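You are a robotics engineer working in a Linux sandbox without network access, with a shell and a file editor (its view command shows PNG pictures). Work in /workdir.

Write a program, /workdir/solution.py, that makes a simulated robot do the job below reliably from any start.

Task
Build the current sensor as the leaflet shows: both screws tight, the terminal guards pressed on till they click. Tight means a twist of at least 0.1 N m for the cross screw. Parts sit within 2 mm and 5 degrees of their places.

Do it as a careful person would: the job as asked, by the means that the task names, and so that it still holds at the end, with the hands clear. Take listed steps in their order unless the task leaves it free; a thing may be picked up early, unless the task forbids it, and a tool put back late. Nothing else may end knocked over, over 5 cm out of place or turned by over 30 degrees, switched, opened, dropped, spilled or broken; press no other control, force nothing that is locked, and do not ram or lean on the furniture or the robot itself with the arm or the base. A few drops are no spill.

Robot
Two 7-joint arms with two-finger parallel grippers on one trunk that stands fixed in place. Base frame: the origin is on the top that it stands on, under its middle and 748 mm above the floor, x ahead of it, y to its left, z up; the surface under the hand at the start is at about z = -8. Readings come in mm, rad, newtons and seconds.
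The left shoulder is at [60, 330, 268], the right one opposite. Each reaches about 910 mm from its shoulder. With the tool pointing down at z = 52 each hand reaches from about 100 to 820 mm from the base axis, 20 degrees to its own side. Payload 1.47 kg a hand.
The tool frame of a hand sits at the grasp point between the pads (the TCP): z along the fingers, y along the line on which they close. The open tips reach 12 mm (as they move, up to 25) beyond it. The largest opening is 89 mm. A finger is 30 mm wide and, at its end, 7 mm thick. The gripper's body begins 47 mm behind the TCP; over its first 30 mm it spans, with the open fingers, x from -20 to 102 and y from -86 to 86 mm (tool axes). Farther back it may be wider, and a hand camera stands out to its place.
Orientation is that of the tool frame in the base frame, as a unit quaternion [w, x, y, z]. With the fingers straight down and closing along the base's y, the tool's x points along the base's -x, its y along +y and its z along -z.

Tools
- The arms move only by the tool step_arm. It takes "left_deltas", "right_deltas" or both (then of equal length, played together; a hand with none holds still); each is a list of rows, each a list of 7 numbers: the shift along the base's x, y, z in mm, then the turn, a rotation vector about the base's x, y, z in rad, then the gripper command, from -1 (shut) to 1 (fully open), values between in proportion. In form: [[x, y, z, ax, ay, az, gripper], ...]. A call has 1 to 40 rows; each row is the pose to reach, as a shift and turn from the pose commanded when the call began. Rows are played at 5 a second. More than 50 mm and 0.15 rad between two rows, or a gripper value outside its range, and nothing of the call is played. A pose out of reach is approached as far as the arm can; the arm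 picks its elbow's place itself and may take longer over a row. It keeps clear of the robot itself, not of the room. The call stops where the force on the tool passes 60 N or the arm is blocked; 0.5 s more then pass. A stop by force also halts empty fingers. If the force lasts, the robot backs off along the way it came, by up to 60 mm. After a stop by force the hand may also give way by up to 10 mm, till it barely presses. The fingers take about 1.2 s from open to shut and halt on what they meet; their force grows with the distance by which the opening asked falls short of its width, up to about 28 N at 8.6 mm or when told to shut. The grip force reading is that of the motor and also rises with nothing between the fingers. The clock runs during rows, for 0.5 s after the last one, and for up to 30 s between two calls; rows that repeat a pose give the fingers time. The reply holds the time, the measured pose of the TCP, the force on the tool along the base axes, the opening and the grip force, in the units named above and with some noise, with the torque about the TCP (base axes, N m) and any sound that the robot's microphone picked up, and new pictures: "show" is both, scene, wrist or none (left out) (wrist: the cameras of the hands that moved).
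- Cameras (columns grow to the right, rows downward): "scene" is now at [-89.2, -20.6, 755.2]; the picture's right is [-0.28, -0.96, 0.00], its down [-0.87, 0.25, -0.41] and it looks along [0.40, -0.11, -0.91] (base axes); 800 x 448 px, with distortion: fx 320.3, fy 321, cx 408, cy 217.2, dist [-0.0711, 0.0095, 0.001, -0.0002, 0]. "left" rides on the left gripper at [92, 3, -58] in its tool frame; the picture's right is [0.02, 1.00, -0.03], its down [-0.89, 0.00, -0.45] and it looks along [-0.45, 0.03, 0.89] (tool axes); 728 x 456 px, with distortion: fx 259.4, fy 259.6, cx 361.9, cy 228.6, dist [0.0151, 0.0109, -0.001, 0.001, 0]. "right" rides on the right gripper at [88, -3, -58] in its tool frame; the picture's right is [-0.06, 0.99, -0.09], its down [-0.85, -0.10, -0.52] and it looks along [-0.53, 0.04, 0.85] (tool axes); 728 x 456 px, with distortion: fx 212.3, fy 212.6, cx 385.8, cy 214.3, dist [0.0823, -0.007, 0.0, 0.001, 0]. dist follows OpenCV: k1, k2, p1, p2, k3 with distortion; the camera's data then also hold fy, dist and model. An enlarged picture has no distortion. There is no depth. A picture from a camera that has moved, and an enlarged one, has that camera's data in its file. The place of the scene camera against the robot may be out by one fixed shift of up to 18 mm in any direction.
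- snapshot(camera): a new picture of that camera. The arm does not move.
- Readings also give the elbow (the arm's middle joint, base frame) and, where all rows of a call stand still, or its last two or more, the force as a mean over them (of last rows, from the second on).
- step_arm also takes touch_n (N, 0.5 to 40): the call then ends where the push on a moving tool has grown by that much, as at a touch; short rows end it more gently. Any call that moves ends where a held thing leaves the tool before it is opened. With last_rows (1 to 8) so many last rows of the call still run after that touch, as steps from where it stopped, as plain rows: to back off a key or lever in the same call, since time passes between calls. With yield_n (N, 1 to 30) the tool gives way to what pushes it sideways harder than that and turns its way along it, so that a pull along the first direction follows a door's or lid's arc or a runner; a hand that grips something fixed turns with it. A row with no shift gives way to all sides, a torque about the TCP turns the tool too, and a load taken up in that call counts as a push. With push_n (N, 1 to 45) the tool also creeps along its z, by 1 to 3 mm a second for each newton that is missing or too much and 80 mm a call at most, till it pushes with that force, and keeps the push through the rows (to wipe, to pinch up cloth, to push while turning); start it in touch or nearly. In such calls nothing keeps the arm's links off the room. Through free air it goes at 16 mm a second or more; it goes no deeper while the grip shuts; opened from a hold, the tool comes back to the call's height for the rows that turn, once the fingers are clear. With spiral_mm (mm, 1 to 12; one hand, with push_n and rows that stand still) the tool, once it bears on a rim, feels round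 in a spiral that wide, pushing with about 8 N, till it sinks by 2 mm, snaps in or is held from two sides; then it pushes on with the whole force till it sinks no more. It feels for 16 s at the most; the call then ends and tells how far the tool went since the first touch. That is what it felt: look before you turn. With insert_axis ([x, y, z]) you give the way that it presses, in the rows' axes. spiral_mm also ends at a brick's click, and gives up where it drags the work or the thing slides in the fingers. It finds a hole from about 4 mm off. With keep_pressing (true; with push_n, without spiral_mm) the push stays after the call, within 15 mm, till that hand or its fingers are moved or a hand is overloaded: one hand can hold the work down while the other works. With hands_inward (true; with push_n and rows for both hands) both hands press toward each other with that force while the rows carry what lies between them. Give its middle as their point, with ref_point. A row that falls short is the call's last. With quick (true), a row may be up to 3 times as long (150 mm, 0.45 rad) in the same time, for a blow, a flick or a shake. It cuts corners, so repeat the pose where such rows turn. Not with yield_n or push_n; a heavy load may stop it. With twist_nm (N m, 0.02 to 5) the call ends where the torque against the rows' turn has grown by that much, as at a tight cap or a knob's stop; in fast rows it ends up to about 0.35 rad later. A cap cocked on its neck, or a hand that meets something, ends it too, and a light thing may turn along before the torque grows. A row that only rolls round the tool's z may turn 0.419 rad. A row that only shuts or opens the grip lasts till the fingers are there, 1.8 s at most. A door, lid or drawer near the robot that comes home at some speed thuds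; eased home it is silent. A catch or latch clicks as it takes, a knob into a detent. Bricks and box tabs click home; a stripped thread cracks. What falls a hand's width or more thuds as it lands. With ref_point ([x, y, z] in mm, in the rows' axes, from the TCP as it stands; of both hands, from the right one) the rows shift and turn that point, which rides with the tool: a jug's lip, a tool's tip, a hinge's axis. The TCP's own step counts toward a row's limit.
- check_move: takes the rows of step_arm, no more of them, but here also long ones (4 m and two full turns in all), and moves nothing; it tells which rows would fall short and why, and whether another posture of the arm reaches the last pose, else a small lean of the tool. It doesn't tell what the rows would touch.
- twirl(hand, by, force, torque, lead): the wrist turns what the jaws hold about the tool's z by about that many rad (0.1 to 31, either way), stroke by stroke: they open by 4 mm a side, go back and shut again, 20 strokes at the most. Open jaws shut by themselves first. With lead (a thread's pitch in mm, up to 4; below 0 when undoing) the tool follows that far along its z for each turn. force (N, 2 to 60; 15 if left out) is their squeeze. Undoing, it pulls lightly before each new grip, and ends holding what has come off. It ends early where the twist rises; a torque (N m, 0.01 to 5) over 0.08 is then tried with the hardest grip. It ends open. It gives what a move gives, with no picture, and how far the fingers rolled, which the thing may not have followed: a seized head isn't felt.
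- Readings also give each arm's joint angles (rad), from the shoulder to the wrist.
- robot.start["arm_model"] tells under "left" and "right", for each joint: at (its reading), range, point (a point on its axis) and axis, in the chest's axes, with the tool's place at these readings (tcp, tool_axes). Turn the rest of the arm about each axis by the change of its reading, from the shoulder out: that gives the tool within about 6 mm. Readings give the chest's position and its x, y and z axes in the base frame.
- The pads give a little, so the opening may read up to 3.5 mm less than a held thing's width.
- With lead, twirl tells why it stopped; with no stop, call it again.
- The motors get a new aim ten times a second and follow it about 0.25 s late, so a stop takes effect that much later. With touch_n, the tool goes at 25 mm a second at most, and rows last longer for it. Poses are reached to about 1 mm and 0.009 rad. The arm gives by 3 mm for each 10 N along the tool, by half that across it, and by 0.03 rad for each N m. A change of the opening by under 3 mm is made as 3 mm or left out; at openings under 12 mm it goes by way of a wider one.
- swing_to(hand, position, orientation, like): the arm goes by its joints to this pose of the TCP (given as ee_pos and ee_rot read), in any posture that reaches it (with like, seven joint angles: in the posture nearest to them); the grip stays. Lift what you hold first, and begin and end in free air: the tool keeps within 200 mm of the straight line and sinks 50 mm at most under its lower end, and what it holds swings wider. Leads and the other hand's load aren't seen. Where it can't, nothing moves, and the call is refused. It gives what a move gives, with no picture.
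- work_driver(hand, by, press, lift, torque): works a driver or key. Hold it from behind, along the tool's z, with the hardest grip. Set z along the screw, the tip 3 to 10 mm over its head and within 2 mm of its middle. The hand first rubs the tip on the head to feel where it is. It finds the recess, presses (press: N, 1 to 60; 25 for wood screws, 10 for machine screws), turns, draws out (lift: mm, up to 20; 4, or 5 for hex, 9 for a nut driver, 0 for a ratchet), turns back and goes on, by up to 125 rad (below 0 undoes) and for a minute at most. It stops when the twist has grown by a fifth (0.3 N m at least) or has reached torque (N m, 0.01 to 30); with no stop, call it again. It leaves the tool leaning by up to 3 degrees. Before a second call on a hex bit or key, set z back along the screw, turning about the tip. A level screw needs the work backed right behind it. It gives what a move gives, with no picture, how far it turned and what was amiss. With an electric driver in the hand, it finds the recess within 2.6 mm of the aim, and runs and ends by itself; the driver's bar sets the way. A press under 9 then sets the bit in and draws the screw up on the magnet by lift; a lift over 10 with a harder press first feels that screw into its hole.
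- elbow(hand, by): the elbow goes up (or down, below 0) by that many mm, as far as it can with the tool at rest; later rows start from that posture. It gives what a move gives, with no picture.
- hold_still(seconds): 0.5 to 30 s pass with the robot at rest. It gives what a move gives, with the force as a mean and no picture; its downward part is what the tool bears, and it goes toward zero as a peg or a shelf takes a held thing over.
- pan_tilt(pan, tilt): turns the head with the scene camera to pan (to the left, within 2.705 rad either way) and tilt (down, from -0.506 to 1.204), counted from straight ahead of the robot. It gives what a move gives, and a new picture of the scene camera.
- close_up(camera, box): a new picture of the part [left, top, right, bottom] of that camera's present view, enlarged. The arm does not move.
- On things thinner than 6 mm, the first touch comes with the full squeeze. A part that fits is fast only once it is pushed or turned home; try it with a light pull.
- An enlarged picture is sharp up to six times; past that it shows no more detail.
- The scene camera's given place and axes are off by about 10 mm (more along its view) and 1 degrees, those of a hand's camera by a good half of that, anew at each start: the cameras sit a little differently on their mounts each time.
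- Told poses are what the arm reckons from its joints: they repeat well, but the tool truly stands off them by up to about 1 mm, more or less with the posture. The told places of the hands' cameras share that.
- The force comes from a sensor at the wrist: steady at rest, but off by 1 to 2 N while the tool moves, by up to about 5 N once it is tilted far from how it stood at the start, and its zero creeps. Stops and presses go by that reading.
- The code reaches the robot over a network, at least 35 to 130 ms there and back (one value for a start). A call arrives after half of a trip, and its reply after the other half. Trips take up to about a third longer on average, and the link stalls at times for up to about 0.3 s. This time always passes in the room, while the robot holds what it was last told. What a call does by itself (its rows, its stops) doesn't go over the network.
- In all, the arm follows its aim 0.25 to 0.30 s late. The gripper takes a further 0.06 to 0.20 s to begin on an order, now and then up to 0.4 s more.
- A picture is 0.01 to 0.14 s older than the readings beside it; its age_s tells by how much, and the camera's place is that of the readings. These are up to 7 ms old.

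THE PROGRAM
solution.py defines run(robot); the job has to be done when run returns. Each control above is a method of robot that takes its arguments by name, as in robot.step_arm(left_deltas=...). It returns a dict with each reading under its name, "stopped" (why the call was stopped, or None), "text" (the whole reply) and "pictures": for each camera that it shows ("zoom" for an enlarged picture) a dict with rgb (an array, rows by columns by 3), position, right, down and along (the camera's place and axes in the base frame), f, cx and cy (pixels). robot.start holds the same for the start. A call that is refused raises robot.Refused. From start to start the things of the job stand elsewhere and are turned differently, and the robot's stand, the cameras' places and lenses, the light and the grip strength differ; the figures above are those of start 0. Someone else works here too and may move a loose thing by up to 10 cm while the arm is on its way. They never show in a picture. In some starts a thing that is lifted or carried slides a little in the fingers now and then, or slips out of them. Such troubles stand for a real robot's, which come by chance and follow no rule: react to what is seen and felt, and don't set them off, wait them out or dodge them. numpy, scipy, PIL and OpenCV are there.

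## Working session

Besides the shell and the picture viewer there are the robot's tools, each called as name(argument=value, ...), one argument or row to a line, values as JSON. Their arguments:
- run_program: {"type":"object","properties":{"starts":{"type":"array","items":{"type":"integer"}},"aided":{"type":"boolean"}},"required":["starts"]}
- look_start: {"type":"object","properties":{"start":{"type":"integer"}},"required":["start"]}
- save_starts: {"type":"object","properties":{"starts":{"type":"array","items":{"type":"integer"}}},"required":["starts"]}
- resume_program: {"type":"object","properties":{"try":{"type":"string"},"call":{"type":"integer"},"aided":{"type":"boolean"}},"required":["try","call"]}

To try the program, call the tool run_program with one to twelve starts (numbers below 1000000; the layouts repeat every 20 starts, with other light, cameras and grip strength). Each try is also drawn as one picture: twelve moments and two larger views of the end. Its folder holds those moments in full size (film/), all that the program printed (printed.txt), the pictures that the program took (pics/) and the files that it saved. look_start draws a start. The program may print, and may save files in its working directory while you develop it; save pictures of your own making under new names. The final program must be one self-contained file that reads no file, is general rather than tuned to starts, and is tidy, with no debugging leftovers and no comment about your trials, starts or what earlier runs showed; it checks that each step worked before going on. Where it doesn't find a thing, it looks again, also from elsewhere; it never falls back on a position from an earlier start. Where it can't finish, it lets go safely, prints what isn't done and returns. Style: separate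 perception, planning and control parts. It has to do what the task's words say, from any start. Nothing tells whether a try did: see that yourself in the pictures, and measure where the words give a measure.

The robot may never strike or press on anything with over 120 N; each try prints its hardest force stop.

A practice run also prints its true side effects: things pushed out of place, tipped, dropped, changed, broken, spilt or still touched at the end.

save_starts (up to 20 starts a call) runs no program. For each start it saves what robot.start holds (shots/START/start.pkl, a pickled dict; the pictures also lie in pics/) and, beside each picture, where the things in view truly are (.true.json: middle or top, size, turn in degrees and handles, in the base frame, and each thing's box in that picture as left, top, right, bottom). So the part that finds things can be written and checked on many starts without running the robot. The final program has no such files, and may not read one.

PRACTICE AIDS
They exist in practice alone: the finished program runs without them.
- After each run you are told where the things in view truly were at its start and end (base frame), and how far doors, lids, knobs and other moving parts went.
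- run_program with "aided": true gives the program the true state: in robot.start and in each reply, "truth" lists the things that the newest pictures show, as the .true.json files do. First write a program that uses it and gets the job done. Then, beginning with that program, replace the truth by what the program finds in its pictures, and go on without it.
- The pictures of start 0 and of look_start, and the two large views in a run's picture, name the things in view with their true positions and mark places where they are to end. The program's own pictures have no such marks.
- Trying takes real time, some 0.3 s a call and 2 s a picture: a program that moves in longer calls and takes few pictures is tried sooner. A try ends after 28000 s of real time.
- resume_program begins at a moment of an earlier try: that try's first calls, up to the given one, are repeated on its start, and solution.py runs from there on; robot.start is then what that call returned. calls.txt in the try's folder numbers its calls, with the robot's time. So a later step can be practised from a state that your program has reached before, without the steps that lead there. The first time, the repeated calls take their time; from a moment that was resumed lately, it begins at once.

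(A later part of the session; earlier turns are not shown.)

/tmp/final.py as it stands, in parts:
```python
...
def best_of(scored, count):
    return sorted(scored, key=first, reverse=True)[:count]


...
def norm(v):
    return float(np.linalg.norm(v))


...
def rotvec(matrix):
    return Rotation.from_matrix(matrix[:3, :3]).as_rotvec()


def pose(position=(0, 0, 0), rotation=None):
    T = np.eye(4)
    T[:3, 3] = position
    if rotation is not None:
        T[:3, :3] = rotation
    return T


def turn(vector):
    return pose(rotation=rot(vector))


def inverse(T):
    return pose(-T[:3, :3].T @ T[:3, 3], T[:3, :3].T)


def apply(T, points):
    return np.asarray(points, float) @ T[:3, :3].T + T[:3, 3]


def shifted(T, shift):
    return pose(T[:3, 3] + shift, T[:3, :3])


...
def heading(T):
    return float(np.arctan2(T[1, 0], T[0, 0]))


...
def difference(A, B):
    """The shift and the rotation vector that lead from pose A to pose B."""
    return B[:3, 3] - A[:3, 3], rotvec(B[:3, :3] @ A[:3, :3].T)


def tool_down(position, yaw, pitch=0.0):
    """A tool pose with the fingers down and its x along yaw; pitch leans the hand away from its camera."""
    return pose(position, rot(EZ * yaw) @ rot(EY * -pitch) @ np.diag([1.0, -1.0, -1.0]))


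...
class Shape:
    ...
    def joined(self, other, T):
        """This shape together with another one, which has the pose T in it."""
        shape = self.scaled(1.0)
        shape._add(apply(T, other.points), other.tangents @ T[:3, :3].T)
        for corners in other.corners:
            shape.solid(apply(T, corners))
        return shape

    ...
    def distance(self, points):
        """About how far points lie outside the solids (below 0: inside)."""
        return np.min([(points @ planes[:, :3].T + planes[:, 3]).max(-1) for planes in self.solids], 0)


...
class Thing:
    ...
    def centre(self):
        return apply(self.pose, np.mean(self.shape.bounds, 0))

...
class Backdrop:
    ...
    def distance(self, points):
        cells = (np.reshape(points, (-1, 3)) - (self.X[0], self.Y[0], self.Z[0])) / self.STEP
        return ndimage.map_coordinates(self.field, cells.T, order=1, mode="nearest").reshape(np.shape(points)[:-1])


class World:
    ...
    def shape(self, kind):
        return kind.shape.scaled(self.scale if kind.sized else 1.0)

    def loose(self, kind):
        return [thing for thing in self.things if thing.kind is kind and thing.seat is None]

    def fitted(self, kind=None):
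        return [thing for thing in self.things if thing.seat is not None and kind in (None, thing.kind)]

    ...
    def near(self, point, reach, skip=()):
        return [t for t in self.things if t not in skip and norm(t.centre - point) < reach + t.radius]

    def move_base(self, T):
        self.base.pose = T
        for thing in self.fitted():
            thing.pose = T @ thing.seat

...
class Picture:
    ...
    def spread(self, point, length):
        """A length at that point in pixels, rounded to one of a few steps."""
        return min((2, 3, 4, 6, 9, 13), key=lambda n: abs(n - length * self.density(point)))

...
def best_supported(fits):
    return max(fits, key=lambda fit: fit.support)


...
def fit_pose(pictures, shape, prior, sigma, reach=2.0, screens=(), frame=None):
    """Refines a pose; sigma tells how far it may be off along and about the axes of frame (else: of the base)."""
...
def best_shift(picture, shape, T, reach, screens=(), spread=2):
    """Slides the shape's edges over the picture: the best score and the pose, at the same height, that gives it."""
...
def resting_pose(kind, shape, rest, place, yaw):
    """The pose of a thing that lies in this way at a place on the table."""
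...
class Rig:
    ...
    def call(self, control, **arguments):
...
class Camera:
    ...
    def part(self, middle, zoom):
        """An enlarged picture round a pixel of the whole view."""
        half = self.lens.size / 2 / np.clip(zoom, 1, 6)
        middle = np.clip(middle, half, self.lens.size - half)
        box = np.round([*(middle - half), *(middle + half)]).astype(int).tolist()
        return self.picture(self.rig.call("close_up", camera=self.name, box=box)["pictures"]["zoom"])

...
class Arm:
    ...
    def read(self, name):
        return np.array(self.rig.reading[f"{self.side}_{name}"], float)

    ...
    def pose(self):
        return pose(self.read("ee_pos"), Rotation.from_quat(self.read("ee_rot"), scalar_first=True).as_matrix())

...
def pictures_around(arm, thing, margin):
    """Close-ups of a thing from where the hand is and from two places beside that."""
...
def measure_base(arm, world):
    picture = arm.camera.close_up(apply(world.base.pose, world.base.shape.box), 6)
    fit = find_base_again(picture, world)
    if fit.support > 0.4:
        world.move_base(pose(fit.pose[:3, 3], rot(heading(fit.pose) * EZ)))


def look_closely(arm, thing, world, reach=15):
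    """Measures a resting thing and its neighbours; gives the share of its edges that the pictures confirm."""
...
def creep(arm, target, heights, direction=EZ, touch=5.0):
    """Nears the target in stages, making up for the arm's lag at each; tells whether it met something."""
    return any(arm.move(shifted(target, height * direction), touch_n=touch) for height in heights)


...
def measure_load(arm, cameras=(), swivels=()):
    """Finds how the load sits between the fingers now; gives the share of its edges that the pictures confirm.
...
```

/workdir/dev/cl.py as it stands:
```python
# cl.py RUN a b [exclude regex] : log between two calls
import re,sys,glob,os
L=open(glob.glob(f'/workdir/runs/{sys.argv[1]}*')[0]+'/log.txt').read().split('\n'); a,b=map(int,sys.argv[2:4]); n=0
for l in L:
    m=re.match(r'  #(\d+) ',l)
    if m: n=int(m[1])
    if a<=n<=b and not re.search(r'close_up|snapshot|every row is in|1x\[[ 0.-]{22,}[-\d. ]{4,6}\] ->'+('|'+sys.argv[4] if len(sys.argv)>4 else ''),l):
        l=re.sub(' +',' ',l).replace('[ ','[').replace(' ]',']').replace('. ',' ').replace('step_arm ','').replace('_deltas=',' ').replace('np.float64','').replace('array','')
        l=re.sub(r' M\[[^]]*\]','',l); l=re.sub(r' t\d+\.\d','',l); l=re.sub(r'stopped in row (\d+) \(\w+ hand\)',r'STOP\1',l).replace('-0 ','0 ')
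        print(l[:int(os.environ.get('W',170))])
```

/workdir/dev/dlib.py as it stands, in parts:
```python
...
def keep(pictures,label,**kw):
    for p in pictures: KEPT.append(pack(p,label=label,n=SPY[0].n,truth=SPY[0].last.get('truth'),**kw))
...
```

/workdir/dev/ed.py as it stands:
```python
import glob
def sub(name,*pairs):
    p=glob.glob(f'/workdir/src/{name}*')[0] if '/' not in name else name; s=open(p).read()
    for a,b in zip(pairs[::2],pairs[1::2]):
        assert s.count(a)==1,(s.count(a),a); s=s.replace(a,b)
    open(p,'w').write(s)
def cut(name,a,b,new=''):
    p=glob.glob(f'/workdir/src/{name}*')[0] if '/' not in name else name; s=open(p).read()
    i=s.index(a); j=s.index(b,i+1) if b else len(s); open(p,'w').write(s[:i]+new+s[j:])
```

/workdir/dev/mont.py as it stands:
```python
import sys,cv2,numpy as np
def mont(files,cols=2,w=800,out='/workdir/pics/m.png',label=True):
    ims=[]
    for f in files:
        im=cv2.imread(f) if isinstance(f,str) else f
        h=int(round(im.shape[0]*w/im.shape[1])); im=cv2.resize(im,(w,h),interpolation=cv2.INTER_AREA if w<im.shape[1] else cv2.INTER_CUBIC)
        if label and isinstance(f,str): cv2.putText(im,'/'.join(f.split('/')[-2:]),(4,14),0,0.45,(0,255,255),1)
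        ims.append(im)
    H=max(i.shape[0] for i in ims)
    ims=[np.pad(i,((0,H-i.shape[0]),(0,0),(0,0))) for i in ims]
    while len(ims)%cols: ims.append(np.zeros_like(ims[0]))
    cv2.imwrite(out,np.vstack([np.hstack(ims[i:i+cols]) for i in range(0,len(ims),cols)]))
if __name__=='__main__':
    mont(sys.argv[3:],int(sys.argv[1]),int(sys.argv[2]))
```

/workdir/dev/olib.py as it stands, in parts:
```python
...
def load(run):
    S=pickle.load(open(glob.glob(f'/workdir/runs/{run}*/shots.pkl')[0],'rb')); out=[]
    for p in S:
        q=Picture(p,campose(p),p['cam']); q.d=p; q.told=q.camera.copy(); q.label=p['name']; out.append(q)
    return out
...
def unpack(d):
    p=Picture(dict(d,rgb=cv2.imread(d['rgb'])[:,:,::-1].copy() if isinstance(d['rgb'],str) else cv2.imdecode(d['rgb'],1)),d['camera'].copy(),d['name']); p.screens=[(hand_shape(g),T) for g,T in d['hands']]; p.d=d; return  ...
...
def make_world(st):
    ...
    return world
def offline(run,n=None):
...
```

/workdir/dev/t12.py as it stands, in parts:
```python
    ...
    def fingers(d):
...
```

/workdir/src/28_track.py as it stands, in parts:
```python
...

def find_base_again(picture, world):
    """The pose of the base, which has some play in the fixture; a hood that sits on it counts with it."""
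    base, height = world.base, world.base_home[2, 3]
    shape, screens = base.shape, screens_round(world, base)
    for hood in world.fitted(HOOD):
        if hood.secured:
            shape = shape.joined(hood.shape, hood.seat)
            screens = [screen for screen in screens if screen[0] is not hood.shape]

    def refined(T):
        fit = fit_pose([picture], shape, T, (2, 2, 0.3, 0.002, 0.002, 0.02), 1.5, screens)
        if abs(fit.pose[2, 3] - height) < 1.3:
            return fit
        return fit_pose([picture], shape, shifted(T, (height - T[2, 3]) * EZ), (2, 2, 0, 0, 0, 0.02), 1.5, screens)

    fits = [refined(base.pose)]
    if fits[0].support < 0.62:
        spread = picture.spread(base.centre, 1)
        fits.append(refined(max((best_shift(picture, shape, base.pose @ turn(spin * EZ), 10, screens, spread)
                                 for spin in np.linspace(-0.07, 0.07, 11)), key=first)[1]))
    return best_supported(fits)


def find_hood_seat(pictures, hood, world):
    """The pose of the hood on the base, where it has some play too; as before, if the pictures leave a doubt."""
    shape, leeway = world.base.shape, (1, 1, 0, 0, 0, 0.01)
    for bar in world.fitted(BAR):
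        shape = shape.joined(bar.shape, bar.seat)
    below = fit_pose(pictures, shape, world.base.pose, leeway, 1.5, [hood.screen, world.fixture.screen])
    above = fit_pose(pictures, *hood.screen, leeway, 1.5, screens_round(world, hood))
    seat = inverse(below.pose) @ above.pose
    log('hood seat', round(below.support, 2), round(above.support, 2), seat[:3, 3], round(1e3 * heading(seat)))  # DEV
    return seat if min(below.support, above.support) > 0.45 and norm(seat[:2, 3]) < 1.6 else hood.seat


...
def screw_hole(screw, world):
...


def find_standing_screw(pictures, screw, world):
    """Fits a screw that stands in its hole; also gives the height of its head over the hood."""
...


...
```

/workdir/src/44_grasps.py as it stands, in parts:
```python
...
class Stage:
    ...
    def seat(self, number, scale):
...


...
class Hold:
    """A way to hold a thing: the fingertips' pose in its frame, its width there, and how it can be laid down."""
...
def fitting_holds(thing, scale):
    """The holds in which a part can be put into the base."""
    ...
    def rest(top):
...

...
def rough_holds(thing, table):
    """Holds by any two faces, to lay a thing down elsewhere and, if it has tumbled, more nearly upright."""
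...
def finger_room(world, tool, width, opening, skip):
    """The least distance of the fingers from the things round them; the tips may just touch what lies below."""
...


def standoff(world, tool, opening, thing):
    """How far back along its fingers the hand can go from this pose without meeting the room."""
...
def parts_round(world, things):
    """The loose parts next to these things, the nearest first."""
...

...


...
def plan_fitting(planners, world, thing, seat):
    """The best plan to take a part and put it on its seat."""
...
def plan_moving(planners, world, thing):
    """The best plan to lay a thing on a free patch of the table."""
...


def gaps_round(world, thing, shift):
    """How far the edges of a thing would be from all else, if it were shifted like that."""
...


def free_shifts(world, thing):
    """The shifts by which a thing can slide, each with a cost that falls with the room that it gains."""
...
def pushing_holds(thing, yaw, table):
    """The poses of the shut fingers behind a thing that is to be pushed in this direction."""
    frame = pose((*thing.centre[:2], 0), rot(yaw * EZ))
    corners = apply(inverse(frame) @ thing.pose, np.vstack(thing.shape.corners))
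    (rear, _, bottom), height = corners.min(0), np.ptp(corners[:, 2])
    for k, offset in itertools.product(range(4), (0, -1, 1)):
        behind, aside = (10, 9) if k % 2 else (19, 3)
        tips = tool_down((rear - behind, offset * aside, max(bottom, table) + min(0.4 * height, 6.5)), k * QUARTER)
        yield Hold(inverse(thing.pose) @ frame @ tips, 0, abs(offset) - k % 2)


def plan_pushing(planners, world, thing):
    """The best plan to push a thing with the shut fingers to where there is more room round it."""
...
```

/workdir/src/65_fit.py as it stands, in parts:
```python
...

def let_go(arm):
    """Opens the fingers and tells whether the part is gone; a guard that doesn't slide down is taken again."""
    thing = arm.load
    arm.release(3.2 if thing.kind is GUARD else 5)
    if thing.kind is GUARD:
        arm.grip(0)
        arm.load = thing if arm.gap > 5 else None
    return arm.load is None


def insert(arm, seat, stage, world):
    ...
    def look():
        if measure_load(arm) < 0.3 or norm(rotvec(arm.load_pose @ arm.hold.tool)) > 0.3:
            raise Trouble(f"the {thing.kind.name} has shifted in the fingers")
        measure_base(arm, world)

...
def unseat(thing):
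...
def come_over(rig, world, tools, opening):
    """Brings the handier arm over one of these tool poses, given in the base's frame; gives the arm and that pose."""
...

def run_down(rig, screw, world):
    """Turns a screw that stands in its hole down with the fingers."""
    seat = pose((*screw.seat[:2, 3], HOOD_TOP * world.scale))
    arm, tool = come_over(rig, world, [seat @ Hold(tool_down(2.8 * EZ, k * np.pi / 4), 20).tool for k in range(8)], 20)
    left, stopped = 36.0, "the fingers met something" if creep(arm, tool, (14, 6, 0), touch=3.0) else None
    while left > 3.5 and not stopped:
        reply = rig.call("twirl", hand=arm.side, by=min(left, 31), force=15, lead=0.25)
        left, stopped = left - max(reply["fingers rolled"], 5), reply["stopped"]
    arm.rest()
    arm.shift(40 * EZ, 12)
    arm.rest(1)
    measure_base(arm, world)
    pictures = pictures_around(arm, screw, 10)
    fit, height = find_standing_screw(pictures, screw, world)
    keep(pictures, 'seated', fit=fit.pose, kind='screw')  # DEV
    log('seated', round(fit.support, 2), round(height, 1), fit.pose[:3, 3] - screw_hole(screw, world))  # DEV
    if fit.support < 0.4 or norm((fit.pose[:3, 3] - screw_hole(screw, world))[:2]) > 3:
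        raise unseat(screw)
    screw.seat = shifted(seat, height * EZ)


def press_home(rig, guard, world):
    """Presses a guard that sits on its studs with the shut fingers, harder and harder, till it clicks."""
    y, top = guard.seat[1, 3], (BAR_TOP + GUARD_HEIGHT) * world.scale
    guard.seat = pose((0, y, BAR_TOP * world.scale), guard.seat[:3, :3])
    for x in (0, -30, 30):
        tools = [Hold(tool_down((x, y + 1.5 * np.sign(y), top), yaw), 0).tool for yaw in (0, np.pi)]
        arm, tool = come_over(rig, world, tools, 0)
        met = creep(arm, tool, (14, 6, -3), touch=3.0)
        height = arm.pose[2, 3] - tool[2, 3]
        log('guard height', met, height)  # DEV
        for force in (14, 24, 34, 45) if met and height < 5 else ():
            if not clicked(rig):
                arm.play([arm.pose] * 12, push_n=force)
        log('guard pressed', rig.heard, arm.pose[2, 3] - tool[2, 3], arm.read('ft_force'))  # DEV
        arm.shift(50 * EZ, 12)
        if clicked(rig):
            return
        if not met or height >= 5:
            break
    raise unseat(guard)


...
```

```bash
cd /workdir; W=135 python3 dev/cl.py 066_start619 700 734 "swing_to" | tail -32; echo; W=135 python3 dev/cl.py 066_start409 866 896 "swing_to" | tail -24
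```

```text
held 0.82 [-5.2 -0.27 4.81] [-2 297 17.] at [-18.13 -0.27 25.]
base 0.52 [0.09 -2.47 0.01] 17
 #702 left 3x[2 1 1 -0.25 0.17 0.02 -1.] touch_n=5.0 -> [328.5, 21.4, 96.0] F[0.0, -0.9, 0.5] g10.4 
 #703 left 1x[0 0 -7 0 0 0.01 -1.] touch_n=5.0 -> [328.7, 20.8, 89.4] F[0.0, -1.0, 0.6] g10.4 
slid? 0.6970685211649786 0.7555350721900355
held 0.7 [0.13 -0.05 0.17] [0 2 4.] at [-18.01 -0.32 25.17]
base 0.49 [-0.53 0.87 0.18] -34
 #707 left 1x[2 1 -4 0 0 -0.03 -1.] touch_n=3.0 -> [331.2, 22.1, 85.2] F[0.0, -0.9, 0.6] g10.4 
 #708 left 1x[-1 0 -2 0 0 0 -1.] touch_n=3.0 -> [329.9, 21.9, 82.6] F[0.1, -0.9, 0.8] g10.4 
 #709 left 1x[0 0 -2 0 0 0 -1.] touch_n=3.0 -> [330.0, 22.1, 81.8] F[0.0, -1.0, 0.8] g10.4 
 #710 left 1x[0 0 -6 0 0 0 -1.] touch_n=3.0 -> [329.9, 21.6, 76.2] F[-0.1, -0.9, 1.4] g10.4 STOP1: TOUCH
crept [0.4 0.78 0.73]
slid? 0.7018598320148887 0.7401079711771578
held 0.7 [0.06 -0.1 0.07] [0 1 6.] at [-17.95 -0.42 25.25]
 #713 left 2x[0 0 0 0 0 0 -0.65] -> [329.9, 21.7, 76.1] F[-0.2, -0.9, 1.2] g15.1 
 #714 left 6x[0 0 60 0 0 0 -0.65] -> [330.1, 22.2, 136.4] F[-0.3, -0.9, 0.6] g15.1 [1.77 0.4 -0.54 2.09 -0.65 1.38 2.46] 
 #715 left 2x[0 0 0 0 0 0 -0.55] -> [330.1, 22.1, 136.2] F[-0.1, -0.8, 0.6] g20.5 
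 #717 left 16x[8 10 -26 -0.09 1.12 -1.44 -0.55] -> [338.9, 32.3, 110.5] F[0.0, -0.9, 0.6] g20.5 [2.16 -0.08 -1.34 2.43 -0.12 0.73 0.21]
base 0.64 [-0.17 0.49 0.88] 17
 #720 left 1x[-2 0 -25 0 0 0.02 -0.55] touch_n=3.0 -> [336.8, 32.3, 84.9] F[-0.1, -1.1, 0.9] g20.5 
 #721 left 1x[0 0 -8 0 0 0 -0.55] touch_n=3.0 -> [336.3, 32.6, 77.2] F[0.0, -1.0, 0.9] g20.5 
 #722 left 1x[0 -1 -6 0 0 0 -0.55] touch_n=3.0 -> [336.1, 31.2, 71.3] F[-0.3, -1.0, 0.5] g20.5 
 #723 twirl hand=left by=31 force=15 lead=0.25 -> [338.1, 32.9, 71.5] F[0.0, -0.7, 0.8] g0.0 fingers rolled: 2.793 | strokes: 2 | stopp
 #724 left 2x[0 0 0 0 0 0 -0.55] -> [338.1, 32.9, 71.4] F[0.0, -0.8, 0.9] g20.2 
 #725 left 4x[0 0 40 0 0 0 -0.55] -> [337.7, 33.4, 111.3] F[0.1, -0.8, 0.7] g20.2 
base 0.68 [-2.03 -3.49 -0.17] 10
 #729 left 1x[-15 -43 5 0 0 0 -0.55] -> [322.9, -10.3, 117.0] F[-0.2, -1.1, 0.8] g20.2 
 #732 left 2x[30 86 0 0 0 0 -0.55] -> [353.3, 76.3, 116.6] F[0.0, -0.8, 1.1] g20.2 
seated 0.3 -1.2 [0.43 -0.14 -1.23]
TROUBLE Trouble('the screw does not sit in its place') ['fit_part', 'run_down'] call 734
===== screw call 734 real 1365
plans [('left', 4.6, [334.0, 28.0, 45.0])] cpu 198

 #868 right 1x[-1 0 -3 0 0 0 -1.] touch_n=3.0 -> [324.8, 123.5, 71.7] F[-0.1, 0.9, 3.0] g9.9 stops so far: 1
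 #869 right 1x[0 0 -5 0 0 0 -1.] touch_n=3.0 -> [325.0, 123.5, 67.5] F[-0.5, 0.5, 5.5] g9.9 stops so far: 1
crept [0.11 -0.22 0.94]
held 0.92 [-0.15 -0.52 -0.2] [0 -1 35.] at [-12.74 0.37 19.71]
 #872 right 2x[0 0 0 0 0 0 -0.66] -> [325.0, 123.4, 66.5] F[0.0, 1.2, 3.4] g14.7 stops so far: 1
 #873 right 6x[0 0 60 0 0 0 -0.66] -> [324.7, 123.1, 126.6] F[0.3, 1.1, 2.8] g14.7 [0.94 0.68 -0.42 1.85 1.39 1.71 -2.51] stops so far:
 #874 right 1x[0 0 25 0 0 0 -0.66] -> [324.9, 122.9, 151.1] F[0.1, 1.0, 2.9] g14.7 stops so far: 1
 #876 left 2x[0 0 0 0 0 0 -0.55] -> [309.9, 410.1, 319.6] F[0.1, -0.3, -0.8] g20.0 stops so far: 1
 #878 left 11x[3 -276 -206 0 0 -0.73 -0.55] -> [312.7, 134.6, 114.0] F[-0.1, 0.1, -0.6] g20.0 [1.54 -0.51 -0.92 2.71 -0.55 0.84 0.35] s
base 0.68 [0.23 1.03 0.78] 1
 #881 left 1x[1 0 -26 0 0 -0.01 -0.55] touch_n=3.0 -> [313.8, 134.4, 88.1] F[0.2, -0.2, -0.4] g20.0 stops so far: 1
 #882 left 1x[0 1 -8 0 0 0 -0.55] touch_n=3.0 -> [313.9, 135.1, 80.0] F[0.1, -0.3, -0.8] g20.0 stops so far: 1
 #883 left 1x[0 0 -6 0 0 0 -0.55] touch_n=3.0 -> [314.1, 134.9, 74.2] F[-0.4, -0.4, -0.4] g20.0 stops so far: 1
 #884 twirl hand=left by=31 force=15 lead=0.25 -> [313.8, 138.8, 71.5] F[-0.3, 0.1, -0.8] g16.1 stops so far: 1 | fingers rolled: 19.19
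 #885 twirl hand=left by=16.801 force=15 lead=0.25 -> [314.2, 138.4, 71.3] F[-0.2, 0.1, 0.0] g16.3 stops so far: 1 | fingers rolled: 15
 #886 left 2x[0 0 0 0 0 0 -0.55] -> [314.2, 138.4, 71.3] F[-0.3, 0.2, -0.3] g19.6 stops so far: 1
 #887 left 4x[0 0 40 0 0 0 -0.55] -> [314.1, 138.6, 111.2] F[-0.3, 0.1, -1.1] g19.6 stops so far: 1
base 0.44 [0.74 0.32 0.49] -13
 #891 left 1x[36 27 5 0 0 0 -0.55] -> [350.5, 166.0, 116.1] F[0.0, 0.5, -1.0] g19.6 stops so far: 1
 #894 left 2x[-72 -54 0 0 0 0 -0.55] -> [277.5, 112.5, 115.8] F[-0.2, 0.1, -0.7] g19.6 stops so far: 1
seated 0.32 0.1 [-0.15 -0.77 0.15]
TROUBLE Trouble('the screw does not sit in its place') ['fit_part', 'run_down'] call 896
===== screw call 896 real 1924
plans [('left', 5.6, [315.0, 136.0, 49.0])] cpu 263
```

```bash
cd /workdir && python3 dev/show.py 066_start619:held715,base719,seated734 066_start409:held877,base881,seated896 >/dev/null; echo ok
```

```text
ok
```

View /workdir/pics/m.png

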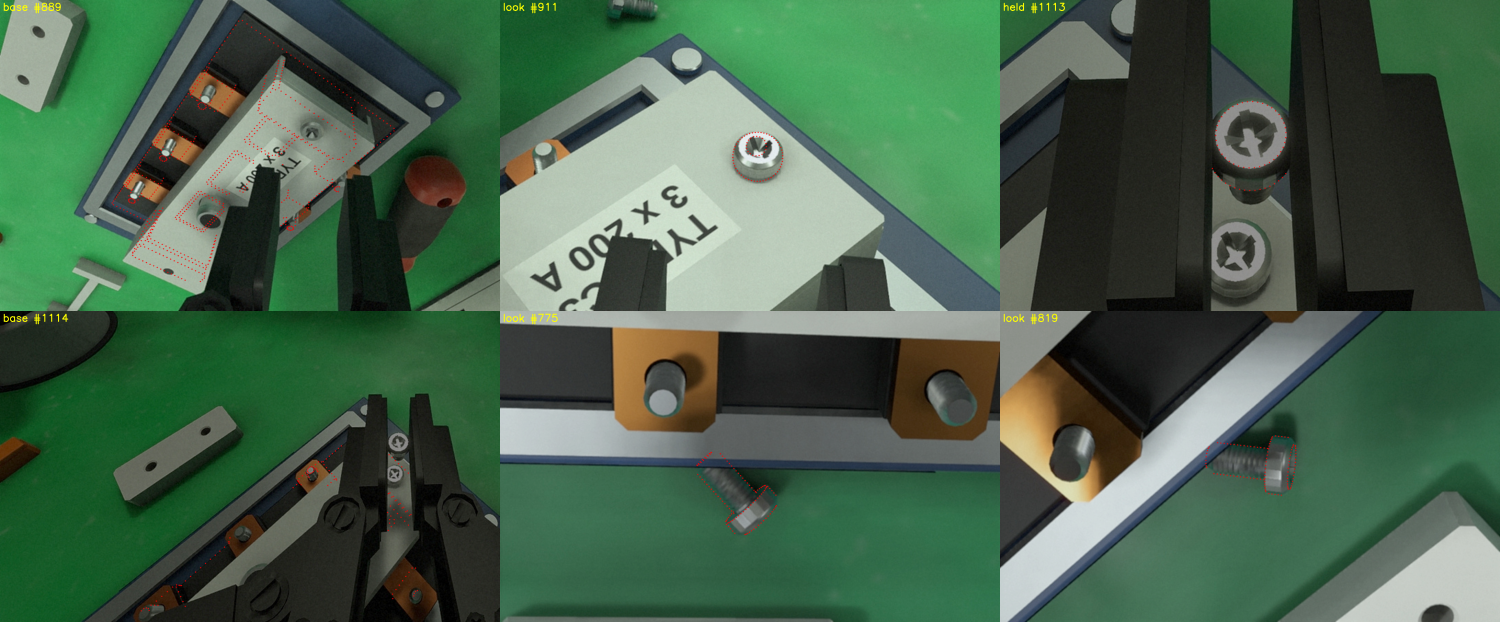

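```bash
cd /workdir; python3 dev/show.py 066_start409:base890,look915,held1100,base1101 066_start615:look780,look820 >/dev/null; grep -E "^  #88[45] " runs/066_start409/log.txt | cut -c1-420;  grep -E "TROUBLE|^make way|^push |^seated" runs/066_start409/log.txt | sed -E "s/ +/ /g; s/'fit_part', //; s/TROUBLE //; s/'//g" | cut -c1-110 | tail -n +36 | head -30
```

```text
  #884 t1115.0 twirl hand=left by=31 force=15 lead=0.25 -> [313.8, 138.8, 71.5] F[-0.3, 0.1, -0.8] M[-0.02, -0.02, 0.02] g16.1  stops so far: 1 | fingers rolled: 19.199 | strokes: 7
  #885 t1176.3 twirl hand=left by=16.801 force=15 lead=0.25 -> [314.2, 138.4, 71.3] F[-0.2, 0.1, 0.0] M[-0.04, -0.05, 0.01] g16.3  stops so far: 1 | fingers rolled: 15.533 | strokes: 6
Trouble(the screw does not go in) [put_in, insert] call 1552
seated 0.9 [ 0.32 -0.74 0.13] [ 0. -0.01 -0. ]
Trouble(the screw does not go in) [put_in, insert] call 1681
seated 0.83 [ 0.7 -0.1 0.26] [-0.01 0. 0. ]
Trouble(the screw does not go in) [put_in, insert] call 1806
seated 0.91 [ 0.45 -0.53 -0.26] [-0. 0. -0.]
Trouble(the screw does not go in) [put_in, insert] call 1929
seated 0.83 [ 0.23 -0.47 -0.46] [-0.01 0. 0. ]
Unreachable(the right arm finds no way to [299. 147. 99.]) [put_in, insert, travel] call 1996
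Trouble(the screw does not go in) [put_in, insert] call 2102
seated 0.88 [ 0.79 -0.61 0.23] [-0. -0. -0.]
Trouble(the screw does not go in) [put_in, insert] call 2230
seated 0.88 [ 0.82 -0.61 0.35] [-0. -0. -0.]
Trouble(the screw does not go in) [put_in, insert] call 2351
seated 0.86 [ 1.18 -0.72 -0.28] [ 0. -0.01 -0. ]
Trouble(the screw does not go in) [put_in, insert] call 2480
seated 0.89 [ 0.9 -1.31 0.04] [-0. -0. 0.]
Trouble(the screw does not go in) [put_in, insert] call 2609
seated 0.91 [ 1.04 -0.94 -0.02] [-0. -0.01 0. ]
Trouble(the screw does not go in) [put_in, insert] call 2734
seated 0.91 [ 0.97 -0.65 0.29] [-0. -0.01 -0. ]
Unreachable(the left arm finds no way to [297. 236. 84.]) [fetch, take, seize, travel] call 2768
Trouble(the screw does not go in) [put_in, insert] call 2851
seated 0.87 [ 0.85 -0.71 0.27] [-0. -0. 0.]
seated 0.72 0.2 [-0.37 0.48 0.21]
make way screw [501.13 528.65 2.43] None
Lost(the screw lies where no camera gets near) [fetch, make_way, hover] call 2950
make way screw [157.99 -76.54 2.43] None
make way terminal guard [140.38 -64.71 4.57] 4.895589553793913
Lost(the screw is not where it seemed to be) [fetch, take, seize, make_sure_of] call 3068
```

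View /workdir/pics/m.png

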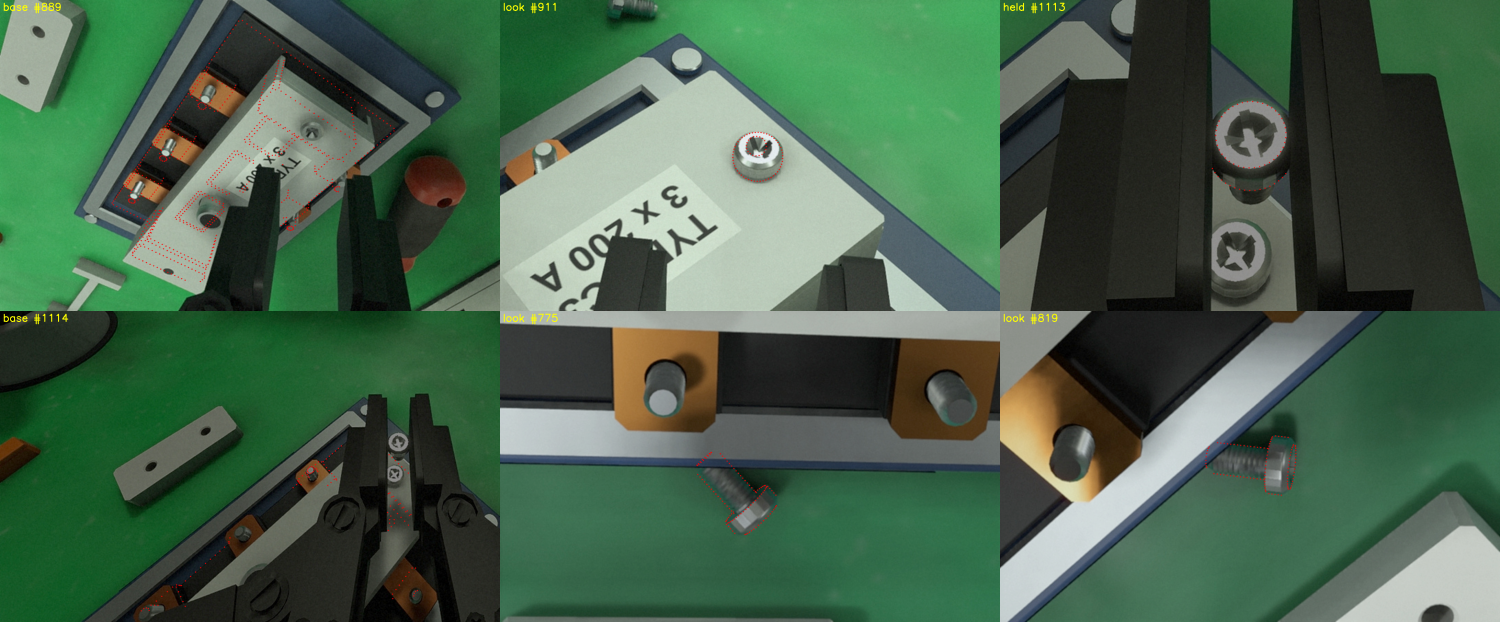

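```bash
cd /workdir
cat > dev/t45.py <<'E'
exec(open('/workdir/dev/olib.py').read())
log=lambda *a:None
rig,world=offline('066_start409',896)
D=pickle.load(open('/workdir/runs/066_start409/kept.pkl','rb'))
hood,=world.fitted(HOOD); shape=world.base.shape.joined(hood.shape,hood.seat)
for b in world.fitted(BAR): shape=shape.joined(b.shape,b.seat)
print('home',world.base_home[:3,3],'fixture',world.fixture.pose[:3,3])
for d in D:
    if d['label']=='base' and 860<d['n']<1130:
        p=unpack(d); world.move_base(d['fit'])
        f=best_supported(fit_pose([p],shape,best_shift(p,shape,shifted(d['fit'],h*EZ)@turn(a*EY),8,(),p.spread(world.base.centre,1))[1],(2,2,2,.03,.03,.02),1.5,[world.fixture.screen]) for h,a in ((0,0),(2.3,.028),(2.3,-.028),(4.5,0)))
        S=inverse(world.base_home)@f.pose; U=inverse(world.base_home)@d['fit']
        print(d['n'],round(f.support,2),S[:3,3],(1e3*rotvec(S)).round(),'used',U[:3,3],round(1e3*rotvec(U)[2]))
E
python3 dev/t45.py; cat > dev/t46.py <<'E'
# screws in the hand: first measurement against the nominal, and the outcome
import glob,re,os
for d in sorted(glob.glob('/workdir/runs/0[456]*')):
    if not os.path.exists(d+'/log.txt'): continue
    on=False; out=[]
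    for l in open(d+'/log.txt'):
        if l.startswith('====='): on='= screw' in l; new=True
        if not on: continue
        if l.startswith('held'):
            v=[float(x) for x in re.findall(r'-?\d+\.\d*',l)]
            if v[0]<0.72 or max(map(abs,v[1:4]))>1.5 or abs(v[5])>40: out.append('h%.2f[%.1f %.1f|%d]'%(v[0],v[1],v[3],v[5]))
        if l.startswith('crept'): out.append('c')
        if l.startswith('seated'): out.append('S'+l.split()[1])
        if l.startswith('TROUBLE'): out.append('T:'+l.split('screw')[-1][:16].strip().replace(' ','_'))
    if any(o[0]=='h' or o[:3]=='T:d' for o in out) or out.count('c')>3: print(os.path.basename(d)[:3],d.split('start')[1],' '.join(out).replace('c c','cc')[:200])
E
python3 dev/t46.py
```

```text
home [315.81  65.21   8.38] fixture [315.81  65.24   8.19]
865 0.72 [-0.24  1.2  -0.15] [ 3. -3. -4.] used [-0.06  1.2   0.  ] -7
880 0.69 [-1.36  1.53  0.77] [ 3.  2. -7.] used [-1.07  1.5   0.79] -6
889 0.65 [-5.33  1.78  1.43] [ -7.   6. -20.] used [-1.35  2.26  1.28] -19
903 0.64 [-4.5   2.82  0.09] [ -4.  -6. -17.] used [-4.46  2.91  0.15] -20
946 0.67 [-5.73  2.3   0.41] [-15.  -4. -18.] used [-5.39  2.55  0.63] -20
991 0.64 [-7.04  4.22  0.9 ] [-12.  -1.   5.] used [-7.06  4.29  0.9 ] 2
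1036 0.6 [-7.71  4.27  1.72] [4. 5. 0.] used [-7.43  3.98  1.16] 1
1114 0.69 [-6.44  4.33  1.09] [ -7. -18.   9.] used [-7.01  4.2   1.11] 0
1119 0.71 [-6.44  4.33  1.35] [ -8. -18.  10.] used [-6.71  4.    0.86] -2
1126 0.72 [-6.33  4.27  1.14] [ -8. -19.  10.] used [-6.57  3.91  0.66] -3
042 136 c S0.64 T:lies_where_no_h T:is_not_where_it T:is_not_where_it T:is_not_where_it T:is_not_where_it T:did_not_come_be T:is_not_where_it T:is_not_where_it
042 139 h0.93[0.0 -0.6|58] cc cc cc c h0.96[0.0 -0.4|49] cc c T:does_not_go_in' cc S0.81 T:TROUBLE_Unreacha c S0.83
042 143 T:is_not_where_it c S0.73 T:TROUBLE_Unreacha T:did_not_come_be c S0.74
046 156 c S0.8 c h0.91[-0.1 -1.5|-6] S0.86
050 206 T:did_not_come_be T:lies_where_no_cc S0.81 c S0.79
063 319 c S0.85 T:did_not_come_be c S0.89
063 324 h0.84[-6.9 6.5|346] T:has_shifted_in c S0.69 c S0.83
066 409 c S0.32 T:does_not_sit_in T:lies_where_no_h cc cc cc cc cc T:does_not_go_in' S0.88 cc cc cc cc cc T:does_not_go_in' S0.85 cc cc cc cc cc T:does_not_go_in' S0.87 cc cc cc cc cc T:does_not_go_in' S0.9 c
066 600 c h0.77[-2.1 1.1|31] cc cc S0.72 c S0.76
066 607 h0.89[-2.2 1.2|49] c S0.79 c S0.83
066 618 c S0.64 h0.82[-2.9 5.2|308] T:has_shifted_in c S0.65
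066 619 h0.82[-5.2 4.8|297] h0.70[0.1 0.2|2] c h0.70[0.1 0.1|1] S0.3 T:does_not_sit_in T:lies_where_no_h c S0.72 T:is_not_where_it T:is_not_where_it T:lies_where_no_h T:lies_where_no_h T:lies_where_no_h T:is_
```

```bash
cd /workdir && cat > dev/t47.py <<'E'
exec(open('/workdir/dev/olib.py').read())
log=lambda *a:None
rig,world=offline('066_start615',770)
D=pickle.load(open('/workdir/runs/066_start615/kept.pkl','rb'))
d=next(d for d in D if d['label']=='look' and d['n']==775)
s=min(world.loose(SCREW),key=lambda t:norm(t.centre-d['fit'][:3,3])); s.pose=d['fit']
F=inverse(world.fixture.pose); print('screw',(F@s.pose)[:3,3],(F@s.pose)[:3,2],'table',world.table-world.fixture.pose[2,3],[(t.kind and t.kind.name,apply(F,t.centre).round().tolist()) for t in world.near(s.centre,60) if t.seat is None])
for name,holds in (('fit',fitting_holds(s,world.scale)),('rough',rough_holds(s,world.table))):
    R=sorted(((round(max(min(finger_room(world,s.pose@h.tool,h.width,h.width+2*k,[s]),k) for k in (2.5,5)),1),int(standoff(world,s.pose@h.tool,h.width+5,s)),round(h.width),round(h.cost,1)) for h in holds),reverse=True)
    print(name,len(holds),[tuple(map(float,r)) for r in R[:8]])
S=sorted(free_shifts(world,s)); print([(round(float(c),1),round(np.degrees(y-heading(world.fixture.pose))),l) for c,y,l in S][:30])
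for y in sorted({y for _,y,_ in S}):
    print(round(np.degrees(y-heading(world.fixture.pose))),[(round(float(finger_room(world,s.pose@h.tool,0,0,[s])),1),int(standoff(world,s.pose@h.tool,0,s))) for h in pushing_holds(s,y,world.table) if finger_room(world,s.pose@h.tool,0,0,[s])>-1.5])
E
python3 dev/t47.py
```

```text
screw [ 15.11 -75.41  -4.24] [ 0.69 -0.68  0.25] table -10.0 [(None, [0.0, 0.0, -3.0]), (None, [2.0, 1.0, 18.0]), ('screw holder', [2.0, -121.0, -3.0]), ('screw', [12.0, -73.0, -5.0])]
fit 1 [(-3.5, 130.0, 11.0, 0.0)]
rough 122 [(0.3, 130.0, 11.0, 4.8), (-0.8, 130.0, 11.0, 3.7), (-0.8, 130.0, 11.0, 3.7), (-0.8, 130.0, 11.0, 2.6), (-0.8, 130.0, 11.0, 2.6), (-0.9, 130.0, 11.0, 4.2), (-0.9, 0.0, 11.0, 4.2), (-1.1, 0.0, 11.0, 3.1)]
[(-9.8, 210, 90), (-9.8, 195, 75), (-9.7, 195, 90), (-9.4, 345, 60), (-9.3, 195, 105), (-9.3, 210, 105), (-9.2, 315, 75), (-9.2, 330, 45), (-8.9, 345, 45), (-8.9, 195, 120), (-8.9, 210, 120), (-8.4, 0, 135), (-8.4, 195, 135), (-8.4, 210, 135), (-8.3, 315, 60), (-8.2, 225, 15), (-8.2, 315, 15), (-8.0, 240, 15), (-8.0, 300, 15), (-7.8, 345, 120), (-7.7, 315, 90), (-7.7, 255, 15), (-7.7, 285, 15), (-7.7, 330, 30), (-7.6, 210, 15), (-7.6, 330, 15), (-7.6, 270, 15), (-7.5, 195, 60), (-7.4, 345, 30), (-7.4, 0, 120)]
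0 [(-0.4, 130), (-0.0, 130), (-0.2, 130), (-0.4, 130), (-0.0, 130), (-0.2, 130)]
180 [(-0.4, 130), (-0.0, 130), (-0.2, 130), (-0.4, 130), (-0.0, 130), (-0.2, 130)]
195 []
210 []
225 []
240 []
255 []
270 []
285 []
300 []
315 []
330 []
345 []
```

```bash
cd /workdir && cp src/28_track.py /tmp/old_track.py && cat > /tmp/e.py <<'E'
from ed import *
cut('28_','def find_base_again','    def refined(T)','''def with_parts(base, parts):
    """The shape of the base together with these parts that sit on it."""
    return functools.reduce(lambda shape, part: shape.joined(part.shape, part.seat), parts, base.shape)


def find_base_again(picture, world):
    """The pose of the base, which has some play in the fixture; once the hood hides it, hood and bars count with it."""
    base, height = world.base, world.base_home[2, 3]
    parts = [part for hood in world.fitted(HOOD) if hood.secured for part in (hood, *world.fitted(BAR))]
    shape = with_parts(base, parts)
    screens = [t.screen for t in world.near(base.centre, base.radius + 25, [base, *parts])]

''')
sub('28_','''        fits.append(refined(max((best_shift(picture, shape, base.pose @ turn(spin * EZ), 10, screens, spread)
                                 for spin in np.linspace(-0.07, 0.07, 11)), key=first)[1]))
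''','''        guesses = [best_shift(picture, shape, base.pose @ turn(spin * EZ), 10, screens, spread)
                   for spin in np.linspace(-0.07, 0.07, 15)]
        fits += [refined(T) for _, T in best_of(guesses, 3)]
''','''    shape, leeway = world.base.shape, (1, 1, 0, 0, 0, 0.01)
    for bar in world.fitted(BAR):
        shape = shape.joined(bar.shape, bar.seat)
''','''    shape, leeway = with_parts(world.base, world.fitted(BAR)), (1, 1, 0, 0, 0, 0.01)
''')
E
cd dev; PYTHONPATH=. python3 /tmp/e.py; cd ..; cat > dev/t48.py <<'E'
# base fit under the hood: old against new, from displaced priors
exec(open('/workdir/dev/olib.py').read())
log=lambda *a:None
new=find_base_again; exec(open('/tmp/old_track.py').read()); old=find_base_again
rng=np.random.default_rng(0); R=[]
for run in sys.argv[1:]:
    run='/workdir/runs/'+run; D=pickle.load(open(run+'/kept.pkl','rb'))
    S=[pickle.load(open(f,'rb')) for f in glob.glob(run+'/state_*')]; S.sort(key=lambda s:s['n']); k=0
    for d in D:
        if d['label']!='base': continue
        st=[s for s in S if s['n']<=d['n']]
        if not st or not any(a=='hood' and t['secured'] for a,t in st[-1]['things']) or any(t['tight'] for a,t in st[-1]['things']): continue
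        k+=1
        if k>11: break
        world=make_world(st[-1]); p=unpack(d); holes=np.array([(-70,0,38),(70,0,38.)]); row=[]
        priors=[d['fit']]+[d['fit']@pose((*rng.uniform(-1,1,2)*(5,3),0),rot(rng.normal(0,.015)*EZ)) for _ in range(2)]
        for f in (old,new):
            F=[]; t=time.process_time()
            for T in priors: world.move_base(T); F.append(f(p,world))
            row+=[F[0].support,*[np.linalg.norm((apply(x.pose,holes)-apply(F[0].pose,holes))[:,:2],axis=1).max() for x in F[1:]],time.process_time()-t]
        R.append(row)
        if max(row[1:3]+row[5:7])>1.3 or row[4]<0.5: print(run[-3:],d['n'],np.array(row),flush=True)
R=np.array(R); print(len(R),'mean',R.mean(0),'>1',(R[:,1:3]>1).sum(),(R[:,5:7]>1).sum())
E
(timeout 560 python3 dev/t48.py 066_start409 066_start619 066_start600 066_start607 > /tmp/a.txt 2>&1 &  timeout 560 python3 dev/t48.py 066_start602 066_start618 063_start324 063_start437 > /tmp/b.txt 2>&1; wait); cat /tmp/a.txt /tmp/b.txt
```

```text
409 889 [0.47 3.31 3.34 0.9  0.63 0.01 0.01 0.81]
409 1036 [0.61 1.35 0.02 0.72 0.61 0.18 0.01 1.94]
619 701 [0.58 1.27 2.73 0.62 0.63 2.34 2.18 1.37]
619 739 [0.7  1.7  2.97 0.57 0.65 0.76 0.02 1.16]
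619 787 [0.7  2.25 0.03 0.71 0.7  0.06 0.02 1.44]
600 757 [0.76 0.12 3.08 0.58 0.75 0.03 2.76 1.19]
600 773 [0.8  3.65 0.   0.38 0.79 0.01 0.   0.7 ]
607 699 [0.65 1.71 0.14 0.56 0.6  4.23 0.01 1.92]
44 mean [0.69 0.43 0.43 0.61 0.68 0.25 0.17 1.23] >1 14 5
324 741 [0.77 0.03 2.65 0.46 0.69 0.45 0.18 0.98]
437 934 [0.57 0.29 2.04 0.56 0.62 7.26 4.22 1.31]
42 mean [0.7  0.18 0.27 0.59 0.68 0.28 0.23 1.26] >1 4 2
```

```bash
cd /workdir && cat > /tmp/e.py <<'E'
from ed import *
cut('65_','def run_down','def press_home','''def confirm_screw(arm, screw, world):
    """Makes sure that a screw stands in its hole, and notes how high."""
    pictures = pictures_around(arm, screw, 10)
    fit, height = find_standing_screw(pictures, screw, world)
    keep(pictures, 'seated', fit=fit.pose, kind='screw')  # DEV
    log('seated', round(fit.support, 2), round(height, 1), fit.pose[:3, 3] - screw_hole(screw, world))  # DEV
    if fit.support < 0.5 or norm((fit.pose[:3, 3] - screw_hole(screw, world))[:2]) > 3:
        seen = look_closely(arm, screw, world) > 0.45
        *aside, height = screw.pose[:3, 3] - screw_hole(screw, world)
        if not seen or norm(aside) > 7 or screw.pose[2, 2] < 0.95:
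            raise unseat(screw)
    screw.seat = pose((*screw.seat[:2, 3], HOOD_TOP * world.scale + height))


def run_down(rig, screw, world):
    """Turns a screw that stands in its hole down with the fingers."""
    head = (*screw.seat[:2, 3], HOOD_TOP * world.scale + 2.8)
    tools = [Hold(tool_down(head, k * np.pi / 4), 20).tool for k in range(8)]
    confirm_screw(come_over(rig, world, tools, 20)[0], screw, world)
    arm, tool = come_over(rig, world, tools, 20)
    left, stopped = 36.0, "the fingers met something" if creep(arm, tool, (14, 6, 0), touch=3.0) else None
    while left > 3.5 and not stopped:
        reply = rig.call("twirl", hand=arm.side, by=min(left, 31), force=15, lead=0.25)
        left, stopped = left - max(reply["fingers rolled"], 5), reply["stopped"]
    arm.rest()
    arm.shift(40 * EZ, 12)
    arm.rest(1)
    measure_base(arm, world)
    confirm_screw(arm, screw, world)


''')
sub('65_','''        if measure_load(arm) < 0.3 or norm(rotvec(arm.load_pose @ arm.hold.tool)) > 0.3:
''','''        if measure_load(arm) < 0.3 or has_shifted(arm):
''','''def let_go(arm):''','''def has_shifted(arm):
    """Whether the load has swivelled too far in the fingers to be fitted or, if it is a screw, has slid."""
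    shift, spin = difference(inverse(arm.hold.tool), arm.load_pose)
    if arm.load.kind is SCREW:
        return norm(shift) > 3.5 or norm(np.cross(spin, arm.load_pose[:3, 2])) > 0.15
    return norm(spin) > 0.3


def let_go(arm):''')
sub('44_','''    for k, offset in itertools.product(range(4), (0, -1, 1)):
        behind, aside = (10, 9) if k % 2 else (19, 3)''','''    for k, offset in itertools.product(range(4), (0, -1, 1, -2, 2)):
        behind, aside = (10, 7) if k % 2 else (19, 3)''')
E
cd dev; PYTHONPATH=. python3 /tmp/e.py; cd ..; cat > dev/t49.py <<'E'
# screws next to the finished sensor / racks / holder: which way out is there?
exec(open('/workdir/dev/olib.py').read())
log=lambda *a:None
rig,world=offline('066_start615',770)
D=pickle.load(open('/workdir/runs/066_start615/kept.pkl','rb'))
d=next(d for d in D if d['label']=='look' and d['n']==775)
s=min(world.loose(SCREW),key=lambda t:norm(t.centre-d['fit'][:3,3])); s.pose=d['fit']
rng=np.random.default_rng(int(sys.argv[1])); F=inverse(world.fixture.pose); N={}; t0=time.time()
while time.time()-t0<float(sys.argv[2]):
    t=time.time()
    r='fit' if plan_fitting(rig.planners,world,s,STAGES[-2].seat(1,world.scale)) else 'move' if plan_moving(rig.planners,world,s) else 'push' if (p:=plan_pushing(rig.planners,world,s)) else 'NONE'
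    N[r]=N.get(r,0)+1
    near=min((t for t in world.things if t is not s),key=lambda t:t.shape.distance(apply(inverse(t.pose),s.centre[None]))[0])
    if r=='NONE' or sum(N.values())==1: print(r,near.kind and near.kind.name,apply(F,s.centre).round(),(F@s.pose)[:2,2],round(time.time()-t),'room',max(round(float(finger_room(world,s.pose@h.tool,h.width,h.width+5,[s])),1) for h in rough_holds(s,world.table)),*((apply(F,p.tool[:3,3]),apply(F,p.place[:3,3])) if r=='push' else ()),flush=True)
    while True:
        xy=apply(world.fixture.pose,(rng.uniform(-300,300),rng.uniform(-160,110),0))[:2]
        s.pose=resting_pose(SCREW,s.shape,SCREW.rests[0],np.array([*xy,world.table]),rng.uniform(0,7))
        if 0<gaps_round(world,s,0).min()<2.5 and not parts_round(world,[s]): break
print(N)
E
(timeout 400 python3 dev/t49.py 1 240 > /tmp/a.txt 2>&1 &  timeout 400 python3 dev/t49.py 2 240 > /tmp/b.txt 2>&1; wait); cat /tmp/a.txt /tmp/b.txt
```

```text
push None [ 12. -73.  -5.] [ 0.69 -0.68] 10 room 0.3 [ -4.65 -86.72  19.08] [150.11 -75.41  -4.24]
NONE terminal guard [ 295. -149.   -5.] [0.36 0.9 ] 5 room 18.9
NONE screw holder [  33. -135.   -5.] [-0.64 -0.73] 8 room -0.5
{'push': 32, 'NONE': 2, 'fit': 7, 'move': 14}
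push None [ 12. -73.  -5.] [ 0.69 -0.68] 11 room 0.3 [ -4.65 -86.72  19.08] [150.11 -75.41  -4.24]
NONE bar rack [-182.   40.   -5.] [ 0.06 -0.97] 1 room 0.8
NONE board rack [196. -25.  -5.] [-0.36  0.9 ] 0 room -1.3
NONE bar rack [-220.   97.   -5.] [-0.08 -0.97] 0 room -0.4
NONE terminal guard [ 297. -151.   -5.] [0.94 0.22] 5 room 27.0
NONE terminal guard [ 295. -150.   -5.] [-0.75  0.61] 5 room 18.6
{'push': 22, 'fit': 13, 'move': 20, 'NONE': 5}
```

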